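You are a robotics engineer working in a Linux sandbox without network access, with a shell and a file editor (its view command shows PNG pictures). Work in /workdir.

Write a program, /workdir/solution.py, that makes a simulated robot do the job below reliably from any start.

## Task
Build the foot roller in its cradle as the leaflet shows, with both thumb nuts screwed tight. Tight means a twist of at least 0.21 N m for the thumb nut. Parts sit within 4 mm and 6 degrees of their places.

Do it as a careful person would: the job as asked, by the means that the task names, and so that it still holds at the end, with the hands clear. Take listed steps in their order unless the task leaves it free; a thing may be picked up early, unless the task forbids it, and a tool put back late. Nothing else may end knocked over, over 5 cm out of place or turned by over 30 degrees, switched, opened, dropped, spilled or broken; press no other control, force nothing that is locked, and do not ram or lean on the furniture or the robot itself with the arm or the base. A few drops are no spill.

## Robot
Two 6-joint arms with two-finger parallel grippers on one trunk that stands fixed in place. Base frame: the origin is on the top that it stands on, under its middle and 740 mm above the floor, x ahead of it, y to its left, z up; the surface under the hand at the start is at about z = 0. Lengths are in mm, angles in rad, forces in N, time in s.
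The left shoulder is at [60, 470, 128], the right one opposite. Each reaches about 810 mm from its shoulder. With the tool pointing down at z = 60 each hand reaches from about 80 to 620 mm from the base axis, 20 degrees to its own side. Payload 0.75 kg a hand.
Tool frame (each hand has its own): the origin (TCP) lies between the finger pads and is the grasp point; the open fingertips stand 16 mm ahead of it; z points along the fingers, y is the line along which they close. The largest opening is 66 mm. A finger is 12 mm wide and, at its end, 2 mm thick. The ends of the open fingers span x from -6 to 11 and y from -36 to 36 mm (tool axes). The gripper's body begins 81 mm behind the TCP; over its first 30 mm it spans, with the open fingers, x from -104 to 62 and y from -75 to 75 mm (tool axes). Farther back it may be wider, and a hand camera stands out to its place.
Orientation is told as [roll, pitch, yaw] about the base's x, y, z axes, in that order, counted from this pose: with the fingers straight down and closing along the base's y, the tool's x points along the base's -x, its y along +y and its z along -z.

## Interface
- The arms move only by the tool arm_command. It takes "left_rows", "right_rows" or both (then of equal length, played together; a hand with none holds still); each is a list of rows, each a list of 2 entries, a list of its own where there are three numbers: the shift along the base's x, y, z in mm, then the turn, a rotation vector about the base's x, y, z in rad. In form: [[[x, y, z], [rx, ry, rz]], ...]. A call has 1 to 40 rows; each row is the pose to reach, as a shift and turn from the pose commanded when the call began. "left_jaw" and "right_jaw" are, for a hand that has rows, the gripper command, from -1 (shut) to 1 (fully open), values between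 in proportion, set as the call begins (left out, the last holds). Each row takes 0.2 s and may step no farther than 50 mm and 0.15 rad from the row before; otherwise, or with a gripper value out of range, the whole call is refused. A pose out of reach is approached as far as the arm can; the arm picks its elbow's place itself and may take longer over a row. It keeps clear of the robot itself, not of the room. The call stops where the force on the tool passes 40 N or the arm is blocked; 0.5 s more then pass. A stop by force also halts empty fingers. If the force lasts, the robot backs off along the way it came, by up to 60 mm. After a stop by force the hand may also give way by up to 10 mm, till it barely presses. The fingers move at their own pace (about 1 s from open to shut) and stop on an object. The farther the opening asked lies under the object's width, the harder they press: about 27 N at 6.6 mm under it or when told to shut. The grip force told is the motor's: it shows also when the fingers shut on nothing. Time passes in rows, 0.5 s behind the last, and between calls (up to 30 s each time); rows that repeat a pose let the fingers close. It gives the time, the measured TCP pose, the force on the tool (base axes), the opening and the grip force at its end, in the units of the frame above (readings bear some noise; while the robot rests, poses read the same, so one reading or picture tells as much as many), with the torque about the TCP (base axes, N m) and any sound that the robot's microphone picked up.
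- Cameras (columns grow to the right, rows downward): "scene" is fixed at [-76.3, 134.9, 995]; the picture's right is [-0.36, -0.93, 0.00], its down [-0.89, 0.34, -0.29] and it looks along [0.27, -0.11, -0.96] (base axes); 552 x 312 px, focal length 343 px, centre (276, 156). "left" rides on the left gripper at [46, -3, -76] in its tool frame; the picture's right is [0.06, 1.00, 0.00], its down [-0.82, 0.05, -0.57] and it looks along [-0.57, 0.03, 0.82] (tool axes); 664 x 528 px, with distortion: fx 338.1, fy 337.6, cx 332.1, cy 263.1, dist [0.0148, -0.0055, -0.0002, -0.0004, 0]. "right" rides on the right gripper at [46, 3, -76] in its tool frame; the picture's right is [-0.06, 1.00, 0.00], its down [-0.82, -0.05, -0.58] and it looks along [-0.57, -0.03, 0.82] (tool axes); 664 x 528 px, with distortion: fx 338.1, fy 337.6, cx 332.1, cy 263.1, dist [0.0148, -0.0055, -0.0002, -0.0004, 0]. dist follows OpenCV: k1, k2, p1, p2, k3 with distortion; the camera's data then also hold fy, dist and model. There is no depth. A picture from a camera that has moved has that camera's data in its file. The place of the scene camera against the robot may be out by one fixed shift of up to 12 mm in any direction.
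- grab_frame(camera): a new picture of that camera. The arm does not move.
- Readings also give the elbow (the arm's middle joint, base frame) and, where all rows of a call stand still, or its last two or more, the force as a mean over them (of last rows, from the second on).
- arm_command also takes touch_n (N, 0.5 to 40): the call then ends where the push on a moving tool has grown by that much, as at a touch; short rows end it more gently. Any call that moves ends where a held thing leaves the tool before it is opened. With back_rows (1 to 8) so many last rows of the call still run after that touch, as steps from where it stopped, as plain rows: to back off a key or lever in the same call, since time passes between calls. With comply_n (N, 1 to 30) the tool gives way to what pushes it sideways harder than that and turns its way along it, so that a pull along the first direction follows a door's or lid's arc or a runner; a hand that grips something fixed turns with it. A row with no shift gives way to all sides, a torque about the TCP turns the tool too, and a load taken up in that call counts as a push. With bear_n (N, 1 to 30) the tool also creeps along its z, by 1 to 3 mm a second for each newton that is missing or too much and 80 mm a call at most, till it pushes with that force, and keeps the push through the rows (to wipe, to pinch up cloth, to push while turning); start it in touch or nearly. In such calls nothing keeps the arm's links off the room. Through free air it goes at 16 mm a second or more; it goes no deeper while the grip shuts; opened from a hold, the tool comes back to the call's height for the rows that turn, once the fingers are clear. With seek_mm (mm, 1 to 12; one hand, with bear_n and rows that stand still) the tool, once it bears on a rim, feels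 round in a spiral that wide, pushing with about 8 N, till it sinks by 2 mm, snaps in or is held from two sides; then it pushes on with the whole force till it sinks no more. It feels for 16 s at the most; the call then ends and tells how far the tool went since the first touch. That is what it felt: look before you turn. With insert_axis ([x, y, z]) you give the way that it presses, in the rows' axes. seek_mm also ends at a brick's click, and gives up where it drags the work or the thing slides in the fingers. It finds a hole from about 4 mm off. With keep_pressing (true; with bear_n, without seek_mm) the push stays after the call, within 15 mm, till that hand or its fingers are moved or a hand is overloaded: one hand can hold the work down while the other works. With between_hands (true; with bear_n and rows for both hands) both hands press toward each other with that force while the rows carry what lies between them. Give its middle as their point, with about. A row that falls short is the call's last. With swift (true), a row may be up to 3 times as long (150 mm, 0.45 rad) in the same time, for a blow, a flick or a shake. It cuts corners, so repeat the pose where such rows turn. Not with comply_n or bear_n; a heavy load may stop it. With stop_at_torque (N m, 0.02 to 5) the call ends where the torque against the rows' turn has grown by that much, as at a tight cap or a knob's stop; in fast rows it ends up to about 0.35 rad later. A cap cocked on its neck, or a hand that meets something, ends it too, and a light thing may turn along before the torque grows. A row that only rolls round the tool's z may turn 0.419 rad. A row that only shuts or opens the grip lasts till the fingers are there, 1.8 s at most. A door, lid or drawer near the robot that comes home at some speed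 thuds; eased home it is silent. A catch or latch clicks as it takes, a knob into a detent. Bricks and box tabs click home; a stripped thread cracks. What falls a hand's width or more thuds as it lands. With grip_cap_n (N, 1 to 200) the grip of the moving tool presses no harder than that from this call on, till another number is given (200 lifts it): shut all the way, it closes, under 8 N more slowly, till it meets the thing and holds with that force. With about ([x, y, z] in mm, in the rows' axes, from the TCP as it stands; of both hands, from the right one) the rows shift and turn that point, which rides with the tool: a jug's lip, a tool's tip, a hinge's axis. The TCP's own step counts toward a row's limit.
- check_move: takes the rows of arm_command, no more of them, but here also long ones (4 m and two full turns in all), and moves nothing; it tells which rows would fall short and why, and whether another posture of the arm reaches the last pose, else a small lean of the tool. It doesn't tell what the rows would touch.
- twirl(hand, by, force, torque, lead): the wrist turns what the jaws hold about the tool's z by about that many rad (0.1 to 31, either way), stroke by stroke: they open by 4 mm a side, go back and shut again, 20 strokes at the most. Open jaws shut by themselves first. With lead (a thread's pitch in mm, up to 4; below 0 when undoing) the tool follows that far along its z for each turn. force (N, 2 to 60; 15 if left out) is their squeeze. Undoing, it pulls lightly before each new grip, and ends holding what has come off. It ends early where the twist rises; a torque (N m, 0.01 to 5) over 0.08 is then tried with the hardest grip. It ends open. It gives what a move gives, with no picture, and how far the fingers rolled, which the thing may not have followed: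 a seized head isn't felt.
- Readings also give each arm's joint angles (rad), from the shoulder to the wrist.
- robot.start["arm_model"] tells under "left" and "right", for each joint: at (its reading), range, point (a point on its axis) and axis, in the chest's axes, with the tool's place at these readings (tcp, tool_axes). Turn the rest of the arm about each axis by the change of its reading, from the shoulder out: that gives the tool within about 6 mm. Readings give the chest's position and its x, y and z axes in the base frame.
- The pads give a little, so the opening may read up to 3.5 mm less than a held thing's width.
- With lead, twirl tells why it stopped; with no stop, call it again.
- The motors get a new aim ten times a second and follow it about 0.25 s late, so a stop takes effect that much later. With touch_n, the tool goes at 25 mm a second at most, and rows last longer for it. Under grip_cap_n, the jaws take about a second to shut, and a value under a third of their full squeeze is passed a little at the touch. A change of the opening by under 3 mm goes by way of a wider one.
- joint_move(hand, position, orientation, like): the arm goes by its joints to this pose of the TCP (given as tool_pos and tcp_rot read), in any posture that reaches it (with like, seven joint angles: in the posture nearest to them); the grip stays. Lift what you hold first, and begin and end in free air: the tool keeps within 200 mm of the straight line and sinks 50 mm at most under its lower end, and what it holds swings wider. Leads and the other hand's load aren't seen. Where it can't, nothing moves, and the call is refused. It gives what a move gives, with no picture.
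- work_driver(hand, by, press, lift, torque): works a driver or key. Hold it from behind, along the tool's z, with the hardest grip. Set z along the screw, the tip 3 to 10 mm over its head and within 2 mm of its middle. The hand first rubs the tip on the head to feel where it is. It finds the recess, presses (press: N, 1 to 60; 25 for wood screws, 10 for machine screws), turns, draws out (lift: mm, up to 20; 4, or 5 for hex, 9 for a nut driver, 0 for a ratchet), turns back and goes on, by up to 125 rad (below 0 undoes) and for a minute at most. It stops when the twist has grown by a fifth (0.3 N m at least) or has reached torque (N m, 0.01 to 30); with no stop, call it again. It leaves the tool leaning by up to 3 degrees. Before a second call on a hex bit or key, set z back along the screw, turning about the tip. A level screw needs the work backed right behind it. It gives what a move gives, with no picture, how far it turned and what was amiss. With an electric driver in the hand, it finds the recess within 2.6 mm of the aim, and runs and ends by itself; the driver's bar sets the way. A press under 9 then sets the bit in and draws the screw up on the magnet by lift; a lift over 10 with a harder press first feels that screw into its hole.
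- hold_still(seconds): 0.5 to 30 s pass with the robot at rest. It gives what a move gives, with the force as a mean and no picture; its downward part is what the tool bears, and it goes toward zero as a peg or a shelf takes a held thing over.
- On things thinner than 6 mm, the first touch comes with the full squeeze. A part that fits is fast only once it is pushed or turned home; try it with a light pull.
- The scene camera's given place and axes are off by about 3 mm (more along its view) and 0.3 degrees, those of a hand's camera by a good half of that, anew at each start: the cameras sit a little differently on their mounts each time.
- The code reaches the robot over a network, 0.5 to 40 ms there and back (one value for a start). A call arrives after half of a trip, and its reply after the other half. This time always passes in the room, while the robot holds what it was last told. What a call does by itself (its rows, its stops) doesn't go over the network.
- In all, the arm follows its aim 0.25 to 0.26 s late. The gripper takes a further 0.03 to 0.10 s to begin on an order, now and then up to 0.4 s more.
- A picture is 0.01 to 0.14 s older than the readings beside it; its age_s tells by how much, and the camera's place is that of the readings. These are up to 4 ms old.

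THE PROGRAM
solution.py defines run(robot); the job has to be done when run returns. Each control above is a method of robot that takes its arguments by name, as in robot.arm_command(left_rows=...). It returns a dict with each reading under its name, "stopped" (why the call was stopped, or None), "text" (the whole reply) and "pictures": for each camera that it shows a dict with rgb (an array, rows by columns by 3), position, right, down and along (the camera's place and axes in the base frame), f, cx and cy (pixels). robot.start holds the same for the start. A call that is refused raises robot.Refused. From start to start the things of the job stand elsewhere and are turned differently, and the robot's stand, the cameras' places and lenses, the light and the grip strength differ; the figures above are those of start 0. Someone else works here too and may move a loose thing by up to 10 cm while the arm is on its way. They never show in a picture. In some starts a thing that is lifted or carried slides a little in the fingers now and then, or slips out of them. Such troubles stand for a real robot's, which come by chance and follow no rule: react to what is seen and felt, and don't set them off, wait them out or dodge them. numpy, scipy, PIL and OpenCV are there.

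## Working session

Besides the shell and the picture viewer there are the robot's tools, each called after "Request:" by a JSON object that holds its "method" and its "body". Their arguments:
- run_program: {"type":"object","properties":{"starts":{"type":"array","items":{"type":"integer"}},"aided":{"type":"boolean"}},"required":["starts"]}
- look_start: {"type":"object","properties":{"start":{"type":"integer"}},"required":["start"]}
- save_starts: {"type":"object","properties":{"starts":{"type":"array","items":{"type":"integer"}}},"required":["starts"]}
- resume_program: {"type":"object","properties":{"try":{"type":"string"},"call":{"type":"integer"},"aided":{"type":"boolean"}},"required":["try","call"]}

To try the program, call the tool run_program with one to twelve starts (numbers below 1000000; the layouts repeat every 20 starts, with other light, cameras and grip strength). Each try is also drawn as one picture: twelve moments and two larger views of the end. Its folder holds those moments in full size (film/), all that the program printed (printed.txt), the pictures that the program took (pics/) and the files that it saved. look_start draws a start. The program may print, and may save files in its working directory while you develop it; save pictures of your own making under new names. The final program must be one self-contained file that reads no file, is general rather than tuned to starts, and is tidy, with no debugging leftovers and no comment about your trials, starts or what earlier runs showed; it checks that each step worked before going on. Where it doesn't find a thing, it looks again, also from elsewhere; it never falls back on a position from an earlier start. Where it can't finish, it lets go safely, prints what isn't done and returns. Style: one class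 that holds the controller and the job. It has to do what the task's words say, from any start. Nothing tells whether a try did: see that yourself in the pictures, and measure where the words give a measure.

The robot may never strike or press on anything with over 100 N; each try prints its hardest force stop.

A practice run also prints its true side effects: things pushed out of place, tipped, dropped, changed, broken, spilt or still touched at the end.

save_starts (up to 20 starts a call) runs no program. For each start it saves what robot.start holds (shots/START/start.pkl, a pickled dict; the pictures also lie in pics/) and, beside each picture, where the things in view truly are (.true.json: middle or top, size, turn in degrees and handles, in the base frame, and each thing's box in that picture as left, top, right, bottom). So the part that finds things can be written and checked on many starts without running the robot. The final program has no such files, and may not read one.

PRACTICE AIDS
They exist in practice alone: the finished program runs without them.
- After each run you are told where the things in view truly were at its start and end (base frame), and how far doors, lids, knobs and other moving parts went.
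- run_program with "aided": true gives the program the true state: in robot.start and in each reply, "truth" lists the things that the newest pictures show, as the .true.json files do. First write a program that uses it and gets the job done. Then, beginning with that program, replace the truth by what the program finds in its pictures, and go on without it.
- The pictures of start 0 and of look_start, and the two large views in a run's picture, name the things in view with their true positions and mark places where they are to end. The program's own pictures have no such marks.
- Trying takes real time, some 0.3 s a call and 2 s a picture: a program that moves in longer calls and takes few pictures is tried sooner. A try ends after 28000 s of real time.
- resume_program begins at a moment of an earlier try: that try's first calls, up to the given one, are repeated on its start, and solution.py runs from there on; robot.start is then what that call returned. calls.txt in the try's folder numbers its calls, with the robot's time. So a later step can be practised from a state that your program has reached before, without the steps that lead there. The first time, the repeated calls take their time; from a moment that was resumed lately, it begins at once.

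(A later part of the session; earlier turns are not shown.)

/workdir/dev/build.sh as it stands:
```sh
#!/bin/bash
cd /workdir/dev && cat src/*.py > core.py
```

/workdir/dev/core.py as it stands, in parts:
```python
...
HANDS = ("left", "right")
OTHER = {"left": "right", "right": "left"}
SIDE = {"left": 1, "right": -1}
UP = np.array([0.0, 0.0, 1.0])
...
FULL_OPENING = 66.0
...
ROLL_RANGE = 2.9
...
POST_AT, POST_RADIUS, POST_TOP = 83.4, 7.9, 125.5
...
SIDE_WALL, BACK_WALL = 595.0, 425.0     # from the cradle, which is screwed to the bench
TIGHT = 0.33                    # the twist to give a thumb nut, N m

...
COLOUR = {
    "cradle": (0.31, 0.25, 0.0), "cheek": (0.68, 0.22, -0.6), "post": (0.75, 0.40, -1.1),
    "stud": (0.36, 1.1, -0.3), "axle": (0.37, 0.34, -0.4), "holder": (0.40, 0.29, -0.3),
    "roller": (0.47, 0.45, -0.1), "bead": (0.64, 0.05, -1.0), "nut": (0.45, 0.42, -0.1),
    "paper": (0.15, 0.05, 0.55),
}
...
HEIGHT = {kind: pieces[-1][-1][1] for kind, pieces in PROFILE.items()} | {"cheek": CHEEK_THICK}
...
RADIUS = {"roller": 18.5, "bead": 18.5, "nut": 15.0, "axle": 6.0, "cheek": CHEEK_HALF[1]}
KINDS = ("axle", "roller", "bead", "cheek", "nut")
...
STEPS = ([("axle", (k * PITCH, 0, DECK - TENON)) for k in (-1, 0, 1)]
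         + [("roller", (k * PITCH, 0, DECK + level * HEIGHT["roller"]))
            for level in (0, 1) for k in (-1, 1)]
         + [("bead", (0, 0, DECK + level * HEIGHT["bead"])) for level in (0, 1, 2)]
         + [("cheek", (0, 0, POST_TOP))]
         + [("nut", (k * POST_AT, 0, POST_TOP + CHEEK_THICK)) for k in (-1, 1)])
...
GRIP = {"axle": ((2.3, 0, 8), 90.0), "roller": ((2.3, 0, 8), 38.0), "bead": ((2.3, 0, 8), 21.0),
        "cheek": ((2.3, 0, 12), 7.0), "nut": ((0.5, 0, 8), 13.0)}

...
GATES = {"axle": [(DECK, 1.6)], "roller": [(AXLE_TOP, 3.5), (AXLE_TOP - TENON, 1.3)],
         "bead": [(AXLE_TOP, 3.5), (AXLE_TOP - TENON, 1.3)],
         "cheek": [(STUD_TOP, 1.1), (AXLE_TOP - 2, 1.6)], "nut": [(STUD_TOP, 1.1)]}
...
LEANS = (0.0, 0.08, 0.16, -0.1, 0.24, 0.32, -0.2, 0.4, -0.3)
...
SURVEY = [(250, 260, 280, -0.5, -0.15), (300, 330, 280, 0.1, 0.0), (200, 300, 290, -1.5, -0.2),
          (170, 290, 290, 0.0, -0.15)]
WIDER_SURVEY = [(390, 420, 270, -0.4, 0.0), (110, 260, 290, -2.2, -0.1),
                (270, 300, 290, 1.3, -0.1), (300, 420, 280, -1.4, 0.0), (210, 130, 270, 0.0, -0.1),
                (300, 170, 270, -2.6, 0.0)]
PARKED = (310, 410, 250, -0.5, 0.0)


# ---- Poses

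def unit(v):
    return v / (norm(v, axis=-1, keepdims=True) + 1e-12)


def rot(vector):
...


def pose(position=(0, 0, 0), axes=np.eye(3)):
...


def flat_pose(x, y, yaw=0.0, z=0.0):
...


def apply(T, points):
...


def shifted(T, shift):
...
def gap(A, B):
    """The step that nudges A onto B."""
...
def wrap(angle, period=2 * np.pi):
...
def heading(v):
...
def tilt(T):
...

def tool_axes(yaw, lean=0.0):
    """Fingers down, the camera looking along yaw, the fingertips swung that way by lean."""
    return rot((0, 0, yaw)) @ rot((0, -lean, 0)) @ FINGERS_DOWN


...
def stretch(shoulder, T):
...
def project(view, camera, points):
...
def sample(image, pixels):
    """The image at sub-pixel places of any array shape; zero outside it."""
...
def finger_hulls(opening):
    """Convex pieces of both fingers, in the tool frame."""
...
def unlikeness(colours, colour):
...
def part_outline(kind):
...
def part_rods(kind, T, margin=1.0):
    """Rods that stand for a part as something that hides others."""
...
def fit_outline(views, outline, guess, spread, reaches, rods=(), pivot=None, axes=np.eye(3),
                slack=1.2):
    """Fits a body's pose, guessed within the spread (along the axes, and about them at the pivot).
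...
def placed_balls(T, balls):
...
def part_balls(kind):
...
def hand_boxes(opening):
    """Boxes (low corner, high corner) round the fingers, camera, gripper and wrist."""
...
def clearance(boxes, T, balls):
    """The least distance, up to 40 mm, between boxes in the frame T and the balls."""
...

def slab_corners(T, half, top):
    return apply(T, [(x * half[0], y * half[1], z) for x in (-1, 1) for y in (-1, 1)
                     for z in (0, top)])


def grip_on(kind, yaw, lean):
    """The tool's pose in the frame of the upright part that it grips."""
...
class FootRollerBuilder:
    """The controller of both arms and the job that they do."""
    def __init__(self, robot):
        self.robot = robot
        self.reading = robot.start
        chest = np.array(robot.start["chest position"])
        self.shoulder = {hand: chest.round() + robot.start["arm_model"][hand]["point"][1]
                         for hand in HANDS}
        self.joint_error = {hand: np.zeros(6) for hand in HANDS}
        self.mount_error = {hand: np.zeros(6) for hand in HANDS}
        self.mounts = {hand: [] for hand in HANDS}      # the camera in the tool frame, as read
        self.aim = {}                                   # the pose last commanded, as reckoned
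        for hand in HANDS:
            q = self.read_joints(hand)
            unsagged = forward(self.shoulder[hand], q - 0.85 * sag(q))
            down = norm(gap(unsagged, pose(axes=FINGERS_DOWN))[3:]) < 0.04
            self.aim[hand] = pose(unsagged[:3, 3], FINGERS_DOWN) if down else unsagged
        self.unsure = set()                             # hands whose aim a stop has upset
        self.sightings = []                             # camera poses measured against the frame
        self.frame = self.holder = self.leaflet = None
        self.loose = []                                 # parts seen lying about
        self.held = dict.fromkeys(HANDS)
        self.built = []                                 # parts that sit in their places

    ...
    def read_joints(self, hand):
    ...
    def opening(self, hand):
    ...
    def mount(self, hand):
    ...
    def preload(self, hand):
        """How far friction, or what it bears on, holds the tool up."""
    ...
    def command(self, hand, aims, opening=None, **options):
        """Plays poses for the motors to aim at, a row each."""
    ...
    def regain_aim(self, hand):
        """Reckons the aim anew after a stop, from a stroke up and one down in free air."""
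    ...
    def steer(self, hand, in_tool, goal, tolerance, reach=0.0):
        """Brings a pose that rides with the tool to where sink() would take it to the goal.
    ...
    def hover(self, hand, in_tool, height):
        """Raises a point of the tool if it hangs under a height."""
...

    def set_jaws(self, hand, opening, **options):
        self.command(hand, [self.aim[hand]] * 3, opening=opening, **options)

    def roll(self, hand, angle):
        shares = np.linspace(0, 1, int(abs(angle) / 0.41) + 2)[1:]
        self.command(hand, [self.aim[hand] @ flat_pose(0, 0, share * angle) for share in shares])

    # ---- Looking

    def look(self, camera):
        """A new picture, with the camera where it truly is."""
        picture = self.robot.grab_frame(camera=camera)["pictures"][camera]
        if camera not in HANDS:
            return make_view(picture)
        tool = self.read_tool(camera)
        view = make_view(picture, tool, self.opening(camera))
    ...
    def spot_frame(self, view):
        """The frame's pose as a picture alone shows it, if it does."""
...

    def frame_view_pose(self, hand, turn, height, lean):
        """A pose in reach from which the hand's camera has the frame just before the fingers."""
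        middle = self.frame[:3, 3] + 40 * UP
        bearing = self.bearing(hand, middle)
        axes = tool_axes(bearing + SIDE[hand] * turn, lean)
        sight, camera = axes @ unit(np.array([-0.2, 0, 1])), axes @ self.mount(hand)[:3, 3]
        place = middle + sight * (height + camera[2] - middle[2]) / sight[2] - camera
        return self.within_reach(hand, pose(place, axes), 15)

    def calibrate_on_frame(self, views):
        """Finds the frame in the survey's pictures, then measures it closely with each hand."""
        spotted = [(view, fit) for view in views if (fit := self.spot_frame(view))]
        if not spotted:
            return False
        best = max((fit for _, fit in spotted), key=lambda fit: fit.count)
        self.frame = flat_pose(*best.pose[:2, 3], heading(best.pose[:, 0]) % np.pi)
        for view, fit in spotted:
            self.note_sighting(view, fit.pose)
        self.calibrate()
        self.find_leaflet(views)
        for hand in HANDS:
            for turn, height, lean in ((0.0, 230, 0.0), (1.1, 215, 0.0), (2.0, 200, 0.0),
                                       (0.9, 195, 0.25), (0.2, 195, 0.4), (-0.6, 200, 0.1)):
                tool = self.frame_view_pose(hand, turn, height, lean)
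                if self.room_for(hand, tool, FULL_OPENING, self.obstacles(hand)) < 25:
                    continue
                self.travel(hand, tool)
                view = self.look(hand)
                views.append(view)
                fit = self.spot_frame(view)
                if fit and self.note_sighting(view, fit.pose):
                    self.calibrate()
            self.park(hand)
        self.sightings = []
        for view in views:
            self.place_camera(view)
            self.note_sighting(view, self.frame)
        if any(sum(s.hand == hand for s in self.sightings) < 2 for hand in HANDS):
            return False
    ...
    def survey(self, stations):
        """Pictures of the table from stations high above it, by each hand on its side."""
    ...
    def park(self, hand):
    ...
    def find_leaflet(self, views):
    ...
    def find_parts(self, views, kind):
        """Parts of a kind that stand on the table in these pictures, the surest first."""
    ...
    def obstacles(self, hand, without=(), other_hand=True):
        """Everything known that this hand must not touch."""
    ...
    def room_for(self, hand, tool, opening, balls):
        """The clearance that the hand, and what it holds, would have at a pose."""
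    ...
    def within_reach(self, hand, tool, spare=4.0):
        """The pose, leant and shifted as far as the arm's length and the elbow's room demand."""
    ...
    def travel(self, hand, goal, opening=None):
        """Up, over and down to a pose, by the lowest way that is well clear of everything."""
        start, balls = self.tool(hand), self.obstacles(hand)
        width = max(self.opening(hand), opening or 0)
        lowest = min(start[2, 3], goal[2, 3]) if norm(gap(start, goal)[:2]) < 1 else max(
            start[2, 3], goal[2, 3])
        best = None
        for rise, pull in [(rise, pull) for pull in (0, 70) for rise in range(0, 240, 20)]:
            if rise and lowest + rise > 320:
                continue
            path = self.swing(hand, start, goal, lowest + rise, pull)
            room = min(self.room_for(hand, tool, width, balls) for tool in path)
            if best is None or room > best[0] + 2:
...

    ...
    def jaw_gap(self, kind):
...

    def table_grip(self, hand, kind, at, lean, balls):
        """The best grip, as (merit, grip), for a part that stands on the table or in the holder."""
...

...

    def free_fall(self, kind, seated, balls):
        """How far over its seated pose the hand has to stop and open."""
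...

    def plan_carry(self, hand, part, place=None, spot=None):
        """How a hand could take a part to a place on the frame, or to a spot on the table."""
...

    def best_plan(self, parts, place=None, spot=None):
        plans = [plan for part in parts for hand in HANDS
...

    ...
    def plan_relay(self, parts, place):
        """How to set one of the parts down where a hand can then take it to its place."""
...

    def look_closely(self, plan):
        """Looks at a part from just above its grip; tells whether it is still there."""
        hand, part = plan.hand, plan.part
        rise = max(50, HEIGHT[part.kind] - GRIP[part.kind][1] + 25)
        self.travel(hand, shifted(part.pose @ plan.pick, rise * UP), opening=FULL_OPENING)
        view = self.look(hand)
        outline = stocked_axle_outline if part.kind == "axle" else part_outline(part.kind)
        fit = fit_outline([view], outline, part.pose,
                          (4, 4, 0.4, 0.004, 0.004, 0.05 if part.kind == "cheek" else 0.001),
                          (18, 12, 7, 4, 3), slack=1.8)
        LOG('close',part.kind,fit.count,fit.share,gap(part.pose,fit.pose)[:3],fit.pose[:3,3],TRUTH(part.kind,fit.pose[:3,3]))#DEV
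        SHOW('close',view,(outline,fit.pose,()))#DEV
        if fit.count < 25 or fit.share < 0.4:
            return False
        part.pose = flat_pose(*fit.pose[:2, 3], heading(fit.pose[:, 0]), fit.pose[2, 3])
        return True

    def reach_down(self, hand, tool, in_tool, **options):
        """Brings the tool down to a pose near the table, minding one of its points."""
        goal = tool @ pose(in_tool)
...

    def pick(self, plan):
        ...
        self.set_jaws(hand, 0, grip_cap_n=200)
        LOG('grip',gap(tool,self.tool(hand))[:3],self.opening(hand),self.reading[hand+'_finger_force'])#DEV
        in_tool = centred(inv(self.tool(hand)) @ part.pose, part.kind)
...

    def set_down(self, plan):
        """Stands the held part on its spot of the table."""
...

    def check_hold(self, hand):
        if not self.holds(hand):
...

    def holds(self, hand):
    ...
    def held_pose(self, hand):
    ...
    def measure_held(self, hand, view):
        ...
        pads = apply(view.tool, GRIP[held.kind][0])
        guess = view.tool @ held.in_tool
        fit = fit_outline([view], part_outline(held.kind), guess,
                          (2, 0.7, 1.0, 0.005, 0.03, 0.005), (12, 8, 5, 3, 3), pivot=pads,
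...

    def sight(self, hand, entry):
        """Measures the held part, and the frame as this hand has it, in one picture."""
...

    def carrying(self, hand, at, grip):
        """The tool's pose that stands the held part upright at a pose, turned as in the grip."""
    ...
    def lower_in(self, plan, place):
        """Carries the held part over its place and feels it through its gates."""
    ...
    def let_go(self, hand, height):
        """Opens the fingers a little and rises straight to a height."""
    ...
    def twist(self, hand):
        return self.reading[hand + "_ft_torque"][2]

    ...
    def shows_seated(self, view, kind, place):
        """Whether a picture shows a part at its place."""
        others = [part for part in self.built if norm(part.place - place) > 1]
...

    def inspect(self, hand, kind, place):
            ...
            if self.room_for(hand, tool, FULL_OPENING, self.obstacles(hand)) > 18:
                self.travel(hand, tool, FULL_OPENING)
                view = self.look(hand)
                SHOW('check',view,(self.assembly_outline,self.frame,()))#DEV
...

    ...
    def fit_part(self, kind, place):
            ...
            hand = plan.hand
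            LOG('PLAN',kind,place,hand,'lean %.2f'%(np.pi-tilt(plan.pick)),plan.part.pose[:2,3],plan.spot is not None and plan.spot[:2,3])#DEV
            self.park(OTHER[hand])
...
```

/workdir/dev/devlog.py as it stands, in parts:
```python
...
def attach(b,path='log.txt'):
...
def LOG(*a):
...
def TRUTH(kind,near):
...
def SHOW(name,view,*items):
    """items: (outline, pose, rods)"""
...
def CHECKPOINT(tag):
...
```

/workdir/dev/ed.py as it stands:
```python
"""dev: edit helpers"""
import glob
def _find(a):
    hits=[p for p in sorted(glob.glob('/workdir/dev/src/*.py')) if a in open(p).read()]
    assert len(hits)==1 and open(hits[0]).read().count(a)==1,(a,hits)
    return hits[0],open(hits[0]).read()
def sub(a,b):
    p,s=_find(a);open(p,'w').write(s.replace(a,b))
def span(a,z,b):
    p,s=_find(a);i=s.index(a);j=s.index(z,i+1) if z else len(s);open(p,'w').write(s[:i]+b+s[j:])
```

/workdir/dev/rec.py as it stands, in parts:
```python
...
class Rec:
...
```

View /workdir/pics/h.png

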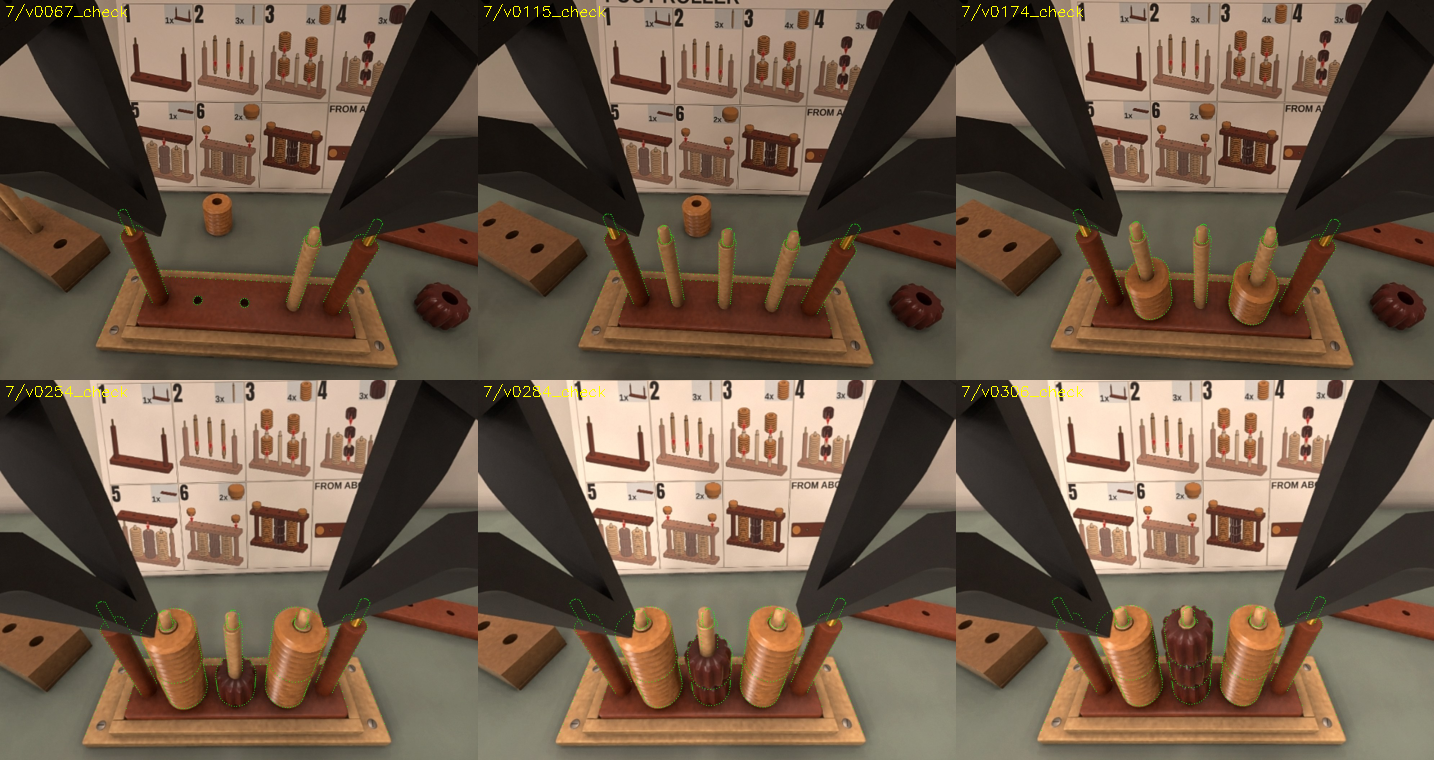

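```bash
cd /workdir/dev && cat > e3.py <<'E'
from ed import *
sub('"nut": ((0.5, 0, 8), 13.0)}','"nut": ((1.0, 0, 8), 14.5)}')
sub('TIGHT = 0.33                    # the twist to give a thumb nut, N m','TIGHT, TIGHTEN_TO = 0.21, 0.31           # a thumb nut\'s twist in N m: the least, and the aim')
sub('''def tool_axes(yaw''','''def lies(T):
    """Whether a part with this pose lies on its side."""
    return abs(T[2, 2]) < 0.5


def tool_axes(yaw''')
sub('''def slab_corners(''','''def lowest(boxes, T):
    """The height of the lowest corner of boxes in the frame T."""
    return (boxes * T[2, :3]).min(1).sum(1).min() + T[2, 3]


def slab_corners(''')
sub("        lowest = min(start","        level = min(start");sub("if rise and lowest + rise","if rise and level + rise");sub("goal, lowest + rise, pull","goal, level + rise, pull")
span('    def roll(self','    # ---- Looking','''    def roll(self, hand, angle, pace=0.41, **options):
        """Turns the tool about its own axis; tells whether a rise of the twist ended that early."""
        shares = np.linspace(0, 1, int(abs(angle) / pace) + 2)[1:]
        try:
            self.command(hand, [self.aim[hand] @ flat_pose(0, 0, s * angle) for s in shares],
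                         **options)
        except RuntimeError as stop:
            if "torque" not in str(stop):
                raise
            return True
        return False

''')
span('    def frame_view_pose(self','    def calibrate_on_frame','''    def view_from(self, hand, point, turn, height, lean):
        """A picture with a point just before the fingers, or None where the hand has no room."""
        axes = tool_axes(self.bearing(hand, point) + SIDE[hand] * turn, lean)
        sight, camera = axes @ unit(np.array([-0.2, 0, 1])), axes @ self.mount(hand)[:3, 3]
        place = point + sight * (height + camera[2] - point[2]) / sight[2] - camera
        tool = self.within_reach(hand, pose(place, axes), 15)
        if (not self.reaches(hand, tool)
                or self.room_for(hand, tool, FULL_OPENING, self.obstacles(hand)) < 22):
            return None
        self.travel(hand, tool, FULL_OPENING)
        return self.look(hand)

''')
span('''            for turn, height, lean in ((0.0, 230''','''                fit = self.spot_frame(view)
                if fit and''','''            for angle in FRAME_VIEWS:
                view = self.view_from(hand, self.frame[:3, 3] + 40 * UP, *angle)
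                if view is None:
                    continue
                views.append(view)
''')
sub('PARKED = (310, 410, 250, -0.5, 0.0)\n','''PARKED = (310, 410, 250, -0.5, 0.0)

# How a hand looks at a point: (turn from the arm's own direction, height, lean).
FRAME_VIEWS = [(0.0, 230, 0.0), (1.1, 215, 0.0), (2.0, 200, 0.0), (0.9, 195, 0.25),
               (0.2, 195, 0.4), (-0.6, 200, 0.1)]
CHECK_VIEWS = [(1.1, 210, 0.25), (1.1, 215, 0.0), (0.2, 210, 0.4), (1.8, 215, 0.1)]
SEARCH_VIEWS = [(0.0, 230, 0.0), (1.5, 220, 0.05), (-1.3, 220, 0.05)]
''')
sub('''                    self.travel(hand, tool)
                    views.append''','''                    self.travel(hand, tool, FULL_OPENING)
                    views.append''')
span('    def table_grip(self','    def free_fall(','''    def table_grip(self, hand, kind, at, lean, balls, least=4.0):
        """The best grip, as (merit, grip), for a part that rests on the table or in the holder."""
        bearing, boxes = self.bearing(hand, at[:3, 3]), hand_boxes(self.jaw_gap(kind))
        options = []
        for yaw in np.arange(0, 6.2, np.pi if kind == "cheek" or lies(at) else np.pi / 16):
            tool = at @ grip_on(kind, yaw, lean)
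            tool[2, 3] += max(0, 0.8 - apply(tool, finger_hulls(0)[0])[:, 2].min())
            turn = abs(wrap(heading(tool[:, 1]) - np.pi / 2 - bearing))
            if (turn < 2.3 and tool[2, 2] < -0.5 and lowest(boxes[:4], tool) > 6
                    and all(self.reaches(hand, shifted(tool, rise * UP), 2) for rise in (0, 50))):
                room = min(clearance(boxes, shifted(tool, rise * UP), balls)
                           for rise in (0, 25, 50, 75))
                if room > least:
                    options.append((min(room, 16) - 2 * turn, inv(at) @ tool))
        return max(options, key=lambda option: option[0], default=None)

    def seat_grip(self, hand, kind, place, lean, balls):
        """The best grip, as (merit, grip), for putting a part at its place on the frame."""
        seat = self.frame @ pose(place)
        inward = 0.0 if SIDE[hand] * seat[1, 0] < 0 else np.pi
        turns = np.arange(-2, 2.9, 0.4) if abs(lean) > 0.5 else (0.0, 0.2, 0.4)
        top = GATES[kind][0][0] - place[2] + 16
        options = []
        for turn in turns[:1] if kind == "cheek" else turns:
            grip = grip_on(kind, inward + SIDE[hand] * turn, lean)
            over = shifted(seat @ grip, top * UP)
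            if self.reaches(hand, seat @ grip) and self.reaches(hand, over):
                fall = self.free_fall(kind, seat @ grip, balls)
                if fall <= (45 if kind in ("roller", "bead") else 0):
                    strain = max(0, stretch(self.shoulder[hand], over) - 570)
                    options.append((-fall / 10 - 3 * abs(turn) - strain / 4, grip))
        return max(options, key=lambda option: option[0], default=None)

''')
span('    def plan_carry(self','    def best_plan(','''    def plan_carry(self, hand, part, place, spot):
        """Ways for a hand to take a part to a place on the frame, or to a spot on the table."""
        kind, balls = part.kind, self.obstacles(hand, without=[part], other_hand=False)
        halfway = (tilt(part.pose) + (0 if spot is None else tilt(spot))) / 2
        if halfway < 0.2:
            leans = (0.0,) if kind == "nut" and spot is None else LEANS
        elif kind == "axle" or spot is not None:
            leans = [side * (halfway + more) for more in (0, -0.1, 0.1, 0.2) for side in (-1, 1)]
        else:
            return []
        ends = [part.pose]
        if lies(part.pose) and kind != "nut":
            ends.append(part.pose @ pose(HEIGHT[kind] * UP, rot((np.pi, 0, 0))))
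        plans = []
        for lean, at in [(lean, at) for lean in leans for at in ends]:
            pick = self.table_grip(hand, kind, at, lean, balls)
            put = pick and (self.seat_grip(hand, kind, place, lean, balls) if spot is None
                            else self.table_grip(hand, kind, spot, lean, balls))
            if put:
                plans.append(SimpleNamespace(hand=hand, part=part, at=at, spot=spot, pick=pick[1],
                                             put=put[1], merit=pick[0] + put[0] - 30 * abs(lean)))
            if len(plans) == 3:
                break
        return plans

''')
span('    def look_closely(self','    def reach_down(','''    def look_closely(self, plan):
        """Looks at a part from just above its grip, to see where exactly it is by now."""
        hand, part = plan.hand, plan.part
        rise = max(50, HEIGHT[part.kind] - GRIP[part.kind][1] + 25)
        self.travel(hand, shifted(plan.at @ plan.pick, rise * UP), FULL_OPENING)
        view = self.look(hand)
        stocked = part.kind == "axle" and not lies(plan.at)
        outline = stocked_axle_outline if stocked else part_outline(part.kind)
        turnable = part.kind == "cheek" or lies(plan.at)
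        fit = fit_outline([view], outline, plan.at, (4, 4, 0.4, 1e-3, 1e-3, 0.06 * turnable + 1e-3),
                          (18, 12, 7, 4, 3), pivot=middle(part), slack=1.8)
        LOG('close',part.kind,fit.count,fit.share,gap(plan.at,fit.pose)[:3],fit.pose[:3,3],TRUTH(part.kind,fit.pose[:3,3]))#DEV
        SHOW('close',view,(outline,fit.pose,()))#DEV
        if fit.count < 20 or fit.share < 0.4:
            self.forget(part)
            raise RuntimeError(f"the {part.kind} is not where it was")
        plan.at = part.pose = fit.pose

''')
sub('''def slab_corners(''','''def middle(part):
    return apply(part.pose, HEIGHT[part.kind] / 2 * UP)


def slab_corners(''')
span('    def set_down(self','    def check_hold(','''    def set_down(self, hand, spot, grip):
        """Puts the held part on a spot of the table."""
        self.travel(hand, self.carrying(hand, shifted(spot, 45 * UP), grip))
        self.measure_held(hand, self.look(hand))
        held = self.held[hand]
        self.reach_down(hand, self.carrying(hand, spot, grip), held.in_tool[:3, 3])
        self.loose.append(SimpleNamespace(kind=held.kind, pose=spot, score=1.0))
        self.let_go(hand, self.tool(hand)[2, 3] + 55)

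''')
span('''        guess = view.tool @ held.in_tool
''','''    def sight(self''','''        fits = [fit_outline([view], part_outline(held.kind), view.tool @ held.in_tool,
                            np.array([2, 0.7, 1.5, 0.005, 0.03, 0.005]) * (wide, 1, wide, 1, wide, 1),
                            reaches, pivot=pads, axes=view.tool[:3, :3], slack=1.8)
                for wide, reaches in ((1, (10, 6, 4, 3)), (3, (36, 28, 20, 12, 8, 5, 3)))]
        fit = fits[1] if fits[1].count > 1.1 * fits[0].count else fits[0]
        LOG('held',[f.count for f in fits],fit.share,gap(held.in_tool,inv(view.tool)@fit.pose)*[1,1,1,1e3,1e3,1e3],fit.pose[:3,3],TRUTH(held.kind,fit.pose[:3,3]))#DEV
        if fit.share > 0.4:
            held.in_tool = inv(view.tool) @ fit.pose

''')
E
python e3.py && cat > src/g_job.py <<'E'

    # ---- Screwing a nut down

    def twist(self, hand):
        return self.reading[hand + "_ft_torque"][2]

    def grip_nut(self, hand, squeeze):
        self.set_jaws(hand, 0, grip_cap_n=squeeze)
        if abs(self.opening(hand) - 2 * RADIUS["nut"]) > 5:
            raise RuntimeError("the nut is not on its stud")

    def wind_back(self, hand, goal):
        """Opens, turns the wrist back with the fingertips clear of the cheek, and centres anew."""
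        pads = GRIP["nut"][0]
        self.set_jaws(hand, 52, grip_cap_n=200)
        for share in (0.2, 1.0):
            low = goal[2, 3] - apply(self.tool(hand), pads)[2]
            if abs(low) > 1.5:
                self.command(hand, [shifted(self.aim[hand], np.clip(low, -3, 8) * UP)])
                self.hover(hand, pads, goal[2, 3] - 3.5)
            self.roll(hand, share * (-ROLL_RANGE - self.read_joints(hand)[5]))
        self.steer(hand, pose(pads), goal, 0.8)

    def tighten(self, hand, idle):
        """Turns a snug nut on in small steps; gives the twist reached, less the idle drag."""
        self.grip_nut(hand, 200)
        twists, reached = [0.0, 0.0], []
        for _ in range(22):
            self.roll(hand, 0.025)
            twists.append(self.twist(hand) - idle)
            reached.append(np.mean(twists[-3:]))
            slipping = reached[-1] < max(reached) - 0.05
            if reached[-1] > TIGHTEN_TO - 0.02 or (slipping and max(reached) > 0.12):
                break
        LOG('tighten',idle,np.array(twists[2:]),self.reading[hand+'_finger_force'],TRUTH('nut',self.tool(hand)[:3,3]))#DEV
        return max(reached)

    def screw_down(self, hand, seat):
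        """Runs the nut down stroke by stroke till the twist rises, then tightens it."""
        goal, drags = shifted(seat, 17 * UP), [0.09]
        self.command(hand, [shifted(self.aim[hand], np.clip(self.preload(hand) - 4, 0, 30) * UP)])
        self.held[hand] = None
        self.look(hand)#DEV
        for _ in range(14):
            self.grip_nut(hand, 18)
            snug = self.roll(hand, ROLL_RANGE - self.read_joints(hand)[5], 0.2, stop_at_torque=0.08)
            LOG('stroke',snug,self.twist(hand),self.opening(hand),(apply(self.tool(hand),GRIP['nut'][0])-goal[:3,3]).round(1),'%.1f'%self.preload(hand),(TRUTH('nut',seat[:3,3]) or [0])[1:])#DEV
            if not snug:
                drags.append(self.twist(hand))
            self.wind_back(hand, goal)
            if snug:
                if self.tighten(hand, np.median(drags)) > TIGHT + 0.04:
                    return
                self.wind_back(hand, goal)
        raise RuntimeError("the nut does not get tight")

    # ---- Checking the work

    def shows_seated(self, view, kind, place):
        """Whether a picture shows a part at its place."""
        frame = fit_outline([view], self.assembly_outline, self.frame,
                            (1.5, 1.5, 0.5, 0.003, 0.003, 0.005), (6, 4, 3)).pose
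        seat = frame @ pose(place)
        if kind == "bead":
            facing = 5 * unit((view.camera[:3, 3] - seat[:3, 3]) * (1, 1, 0))
            heights = np.r_[np.linspace(8, HEIGHT[kind] - 6, 10), HEIGHT[kind] + np.arange(7, 12)]
            colours = sample(view.colour, project(view, view.camera,
                                                  seat[:3, 3] + facing + heights[:, None] * UP))
            dark = unlikeness(colours, COLOUR["bead"]) < unlikeness(colours, COLOUR["axle"])
            LOG('seated? bead',place,dark*1)#DEV
            return dark[:10].mean() > 0.6 and dark[10:].mean() < 0.5
        others = [(part.kind, part.place) for part in self.built if norm(part.place - place) > 1]
        others += [("post", (x, 0, 0)) for x in (-POST_AT, POST_AT)]
        rods = sum((part_rods(other, frame @ pose(at), 0) for other, at in others), [])
        fit = fit_outline([view], part_outline(kind), seat, (0.7, 0.7, 1.5, 0.005, 0.005, 0.002),
                          (8, 5, 3), rods, slack=1.5)
        LOG('seated?',kind,place,fit.count,fit.share,gap(seat,fit.pose)[:3])#DEV
        return fit.count > 15 and fit.share > 0.48 and norm(gap(seat, fit.pose)[:3]) < 4

    def inspect(self, hand, kind, place):
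        """Looks, from several sides if need be, whether a part sits at its place."""
        point = apply(self.frame, place if kind == "nut" else (place[0] / 2, 0, 70))
        for angle in CHECK_VIEWS:
            view = self.view_from(hand, point, *angle)
            if view:SHOW('check',view,(self.assembly_outline,self.frame,()))#DEV
            if view and self.shows_seated(view, kind, place):
                return True
        return False

    # ---- Keeping track of the parts

    def known(self, kind):
        return [part for part in self.loose if part.kind == kind]

    def forget(self, part):
        self.loose = [other for other in self.loose if other is not part]
        self.last_seen[part.kind] = middle(part)

    def missing(self, kind):
        """How many parts of a kind are neither built in nor known to lie somewhere."""
        return (sum(step[0] == kind for step in STEPS)
                - sum(part.kind == kind for part in self.loose + self.built))

    def note_parts(self, views, kinds):
        """Takes what these pictures show into the list of loose parts."""
        for kind in kinds:
            for part in self.find_parts(views, kind):
                same = [old for old in self.known(kind) if norm(middle(old) - middle(part)) < 26]
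                if part.score > 0.15 or (not same and self.missing(kind) > 0):
                    self.loose = [old for old in self.loose if not any(old is s for s in same)]
                    self.loose.append(part)
        LOG('stock',[(p.kind[0],*p.pose[:2,3].round().astype(int).tolist(),round(p.score,1),round(tilt(p.pose))) for p in self.loose])#DEV

    def search(self, kind):
        """Looks for missing parts: round where one was last, then all over the table."""
        kinds = KINDS if kind == "axle" else KINDS[1:]
        points = [self.frame[:3, 3] + (x, 0, 0) for x in (90, -110)]
        if kind in self.last_seen:
            points.insert(0, self.last_seen.pop(kind) * (1, 1, 0))
        for point in points:
            hand = "left" if point[1] > 0 else "right"
            self.park(OTHER[hand])
            views = [view for angle in SEARCH_VIEWS if (view := self.view_from(hand, point, *angle))]
            if views:
                self.note_parts(views, kinds)
            if self.missing(kind) <= 0:
                return
        self.park(hand)
        for stations in (SURVEY, WIDER_SURVEY):
            self.note_parts(self.survey(stations), kinds)
            if self.missing(kind) <= 0:
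                return

    def take_stock(self):
        views = self.survey(SURVEY)
        if not self.calibrate_on_frame(views):
            views += self.survey(WIDER_SURVEY)
            if not self.calibrate_on_frame(views):
                raise RuntimeError("the frame is not to be seen")
        self.find_leaflet(views)
        self.note_parts(views, KINDS)

    # ---- The job

    def boxed_in(self, part):
        """Whether what is built before its turn would leave no room to grip a part."""
        earlier = [placed_balls(self.frame @ pose(place), part_balls(kind)) for kind, place in STEPS
                   if KINDS.index(kind) <= KINDS.index(part.kind)][:-1]
        for hand in HANDS:
            balls = np.concatenate([self.obstacles(hand, self.loose, other_hand=False)] + earlier)
            if any(self.table_grip(hand, part.kind, part.pose, lean, balls, 8) for lean in LEANS):
                return False
        return True

    def make_room(self):
        """Moves parts out of the narrow places that the growing roller would shut off."""
        for part in list(self.loose):
            if part.kind != "axle" and tilt(part.pose) < 0.2 and self.boxed_in(part):
                place = [place for kind, place in STEPS if kind == part.kind][-1]
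                LOG('BOXED',part.kind,part.pose[:2,3])#DEV
                if plan := self.plan_relay([part], np.array(place)):
                    self.take(plan)
                    self.set_down(plan.hand, plan.spot, plan.put)

    def take(self, plan):
        LOG('PLAN',plan.part.kind,plan.hand,'lean %.2f'%(np.pi-tilt(plan.pick)),plan.at[:2,3],plan.spot is not None and plan.spot[:2,3])#DEV
        self.park(OTHER[plan.hand])
        self.look_closely(plan)
        self.pick(plan)

    def fetch(self, kind, place):
        """Gets a part into a hand that can fit it, by way of the table if need be."""
        for hand in HANDS:
            if self.held[hand]:
                self.put_back(hand)
        if self.missing(kind) > 0 and (kind in self.last_seen or not self.known(kind)):
            self.search(kind)
        for _ in range(5):
            parts = self.known(kind)
            plan = self.best_plan(parts, place) or self.plan_relay(parts, place)
            if not plan:
                for part in parts:
                    self.forget(part)
                break
            self.take(plan)
            if plan.spot is None:
                return plan
            self.set_down(plan.hand, plan.spot, plan.put)
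        raise RuntimeError(f"no {kind} is found within reach")

    def put_back(self, hand):
        plan = self.held[hand].plan
        self.set_down(hand, plan.at, plan.pick)

    def fit_part(self, kind, place):
        plan = self.fetch(kind, place)
        hand = plan.hand
        try:
            frame = self.lower_in(plan, place)
        except RuntimeError:
            over = norm((self.held_pose(hand)[:3, 3] - apply(self.frame, place))[:2]) < 8
            if self.holds(hand) or not over or kind == "nut":
                raise
        if kind == "nut":
            CHECKPOINT('on stud')#DEV
            self.screw_down(hand, frame @ pose(place))
        self.let_go(hand, 190)
        self.recover()
        part = SimpleNamespace(kind=kind, place=place, pose=self.frame @ pose(place))
        self.built.append(part)
        self.last_seen.pop(kind, None)
        if not self.inspect(hand, kind, place):
            self.built.pop()
            self.last_seen[kind] = middle(part)
            raise RuntimeError(f"the {kind} is not seen at its place")

    def recover(self):
        """Brings the hands into free air, and notes what has left the fingers."""
        for hand in HANDS:
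            if self.held[hand] and not self.holds(hand):
                self.last_seen[self.held[hand].kind] = self.held_pose(hand)[:3, 3]
                self.held[hand] = None
            if self.held[hand]:
                self.rise(hand, 195)
            elif self.tool(hand)[2, 3] < 175:
                self.let_go(hand, 190)
            if hand in self.unsure:
                self.regain_aim(hand)

    def persist(self, action, *arguments):
        """Does something, and does it anew after each setback, within reason."""
        for attempt in range(7):
            try:
                if attempt:
                    self.recover()
                return action(*arguments)
            except (RuntimeError, self.robot.Refused) as setback:
                LOG('SETBACK',setback)#DEV
                trouble = setback
        raise RuntimeError(trouble)

    def stand_back(self):
        for hand in HANDS:
            if self.held[hand]:
                self.put_back(hand)
        for hand in sorted(HANDS, key=lambda hand: abs(self.tool(hand)[1, 3])):
            self.park(hand)

    def build(self):
        try:
            self.persist(self.take_stock)
            CHECKPOINT('stock')#DEV
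            self.persist(self.make_room)
            for kind, place in STEPS:
                self.persist(self.fit_part, kind, np.array(place, float))
                CHECKPOINT(kind)#DEV
            print("The foot roller is built and both thumb nuts are tight.")
        except RuntimeError as trouble:
            left = ", ".join(kind for kind, _ in STEPS[len(self.built):])
            print(f"Not done ({trouble}). Still to be fitted: {left}.")
        try:
            self.persist(self.recover)
            self.persist(self.stand_back)
        except RuntimeError as trouble:
            print(f"The hands could not be drawn back ({trouble}).")


def run(robot):
    FootRollerBuilder(robot).build()
E
python - <<'E'
from ed import *
sub('''        self.held = dict.fromkeys(HANDS)
''','''        self.last_seen = {}                             # where a part of a kind was lost sight of
        self.held = dict.fromkeys(HANDS)
''')
E
./build.sh && cat > ../solution.py <<'E'
import sys,os; sys.path.insert(0,'/workdir/dev')
from core import *
from rec import *
import devlog
def run(robot):
    b=FootRollerBuilder(Rec(robot));devlog.attach(b);b.build()
E
cp ../solution.py sol_dev.py; python -c "import core"; df -h /workdir | tail -1; du -sh ../runs
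```

```text
/dev/vda        252G  2.9G   79G   4% /
1.5G	../runs
```

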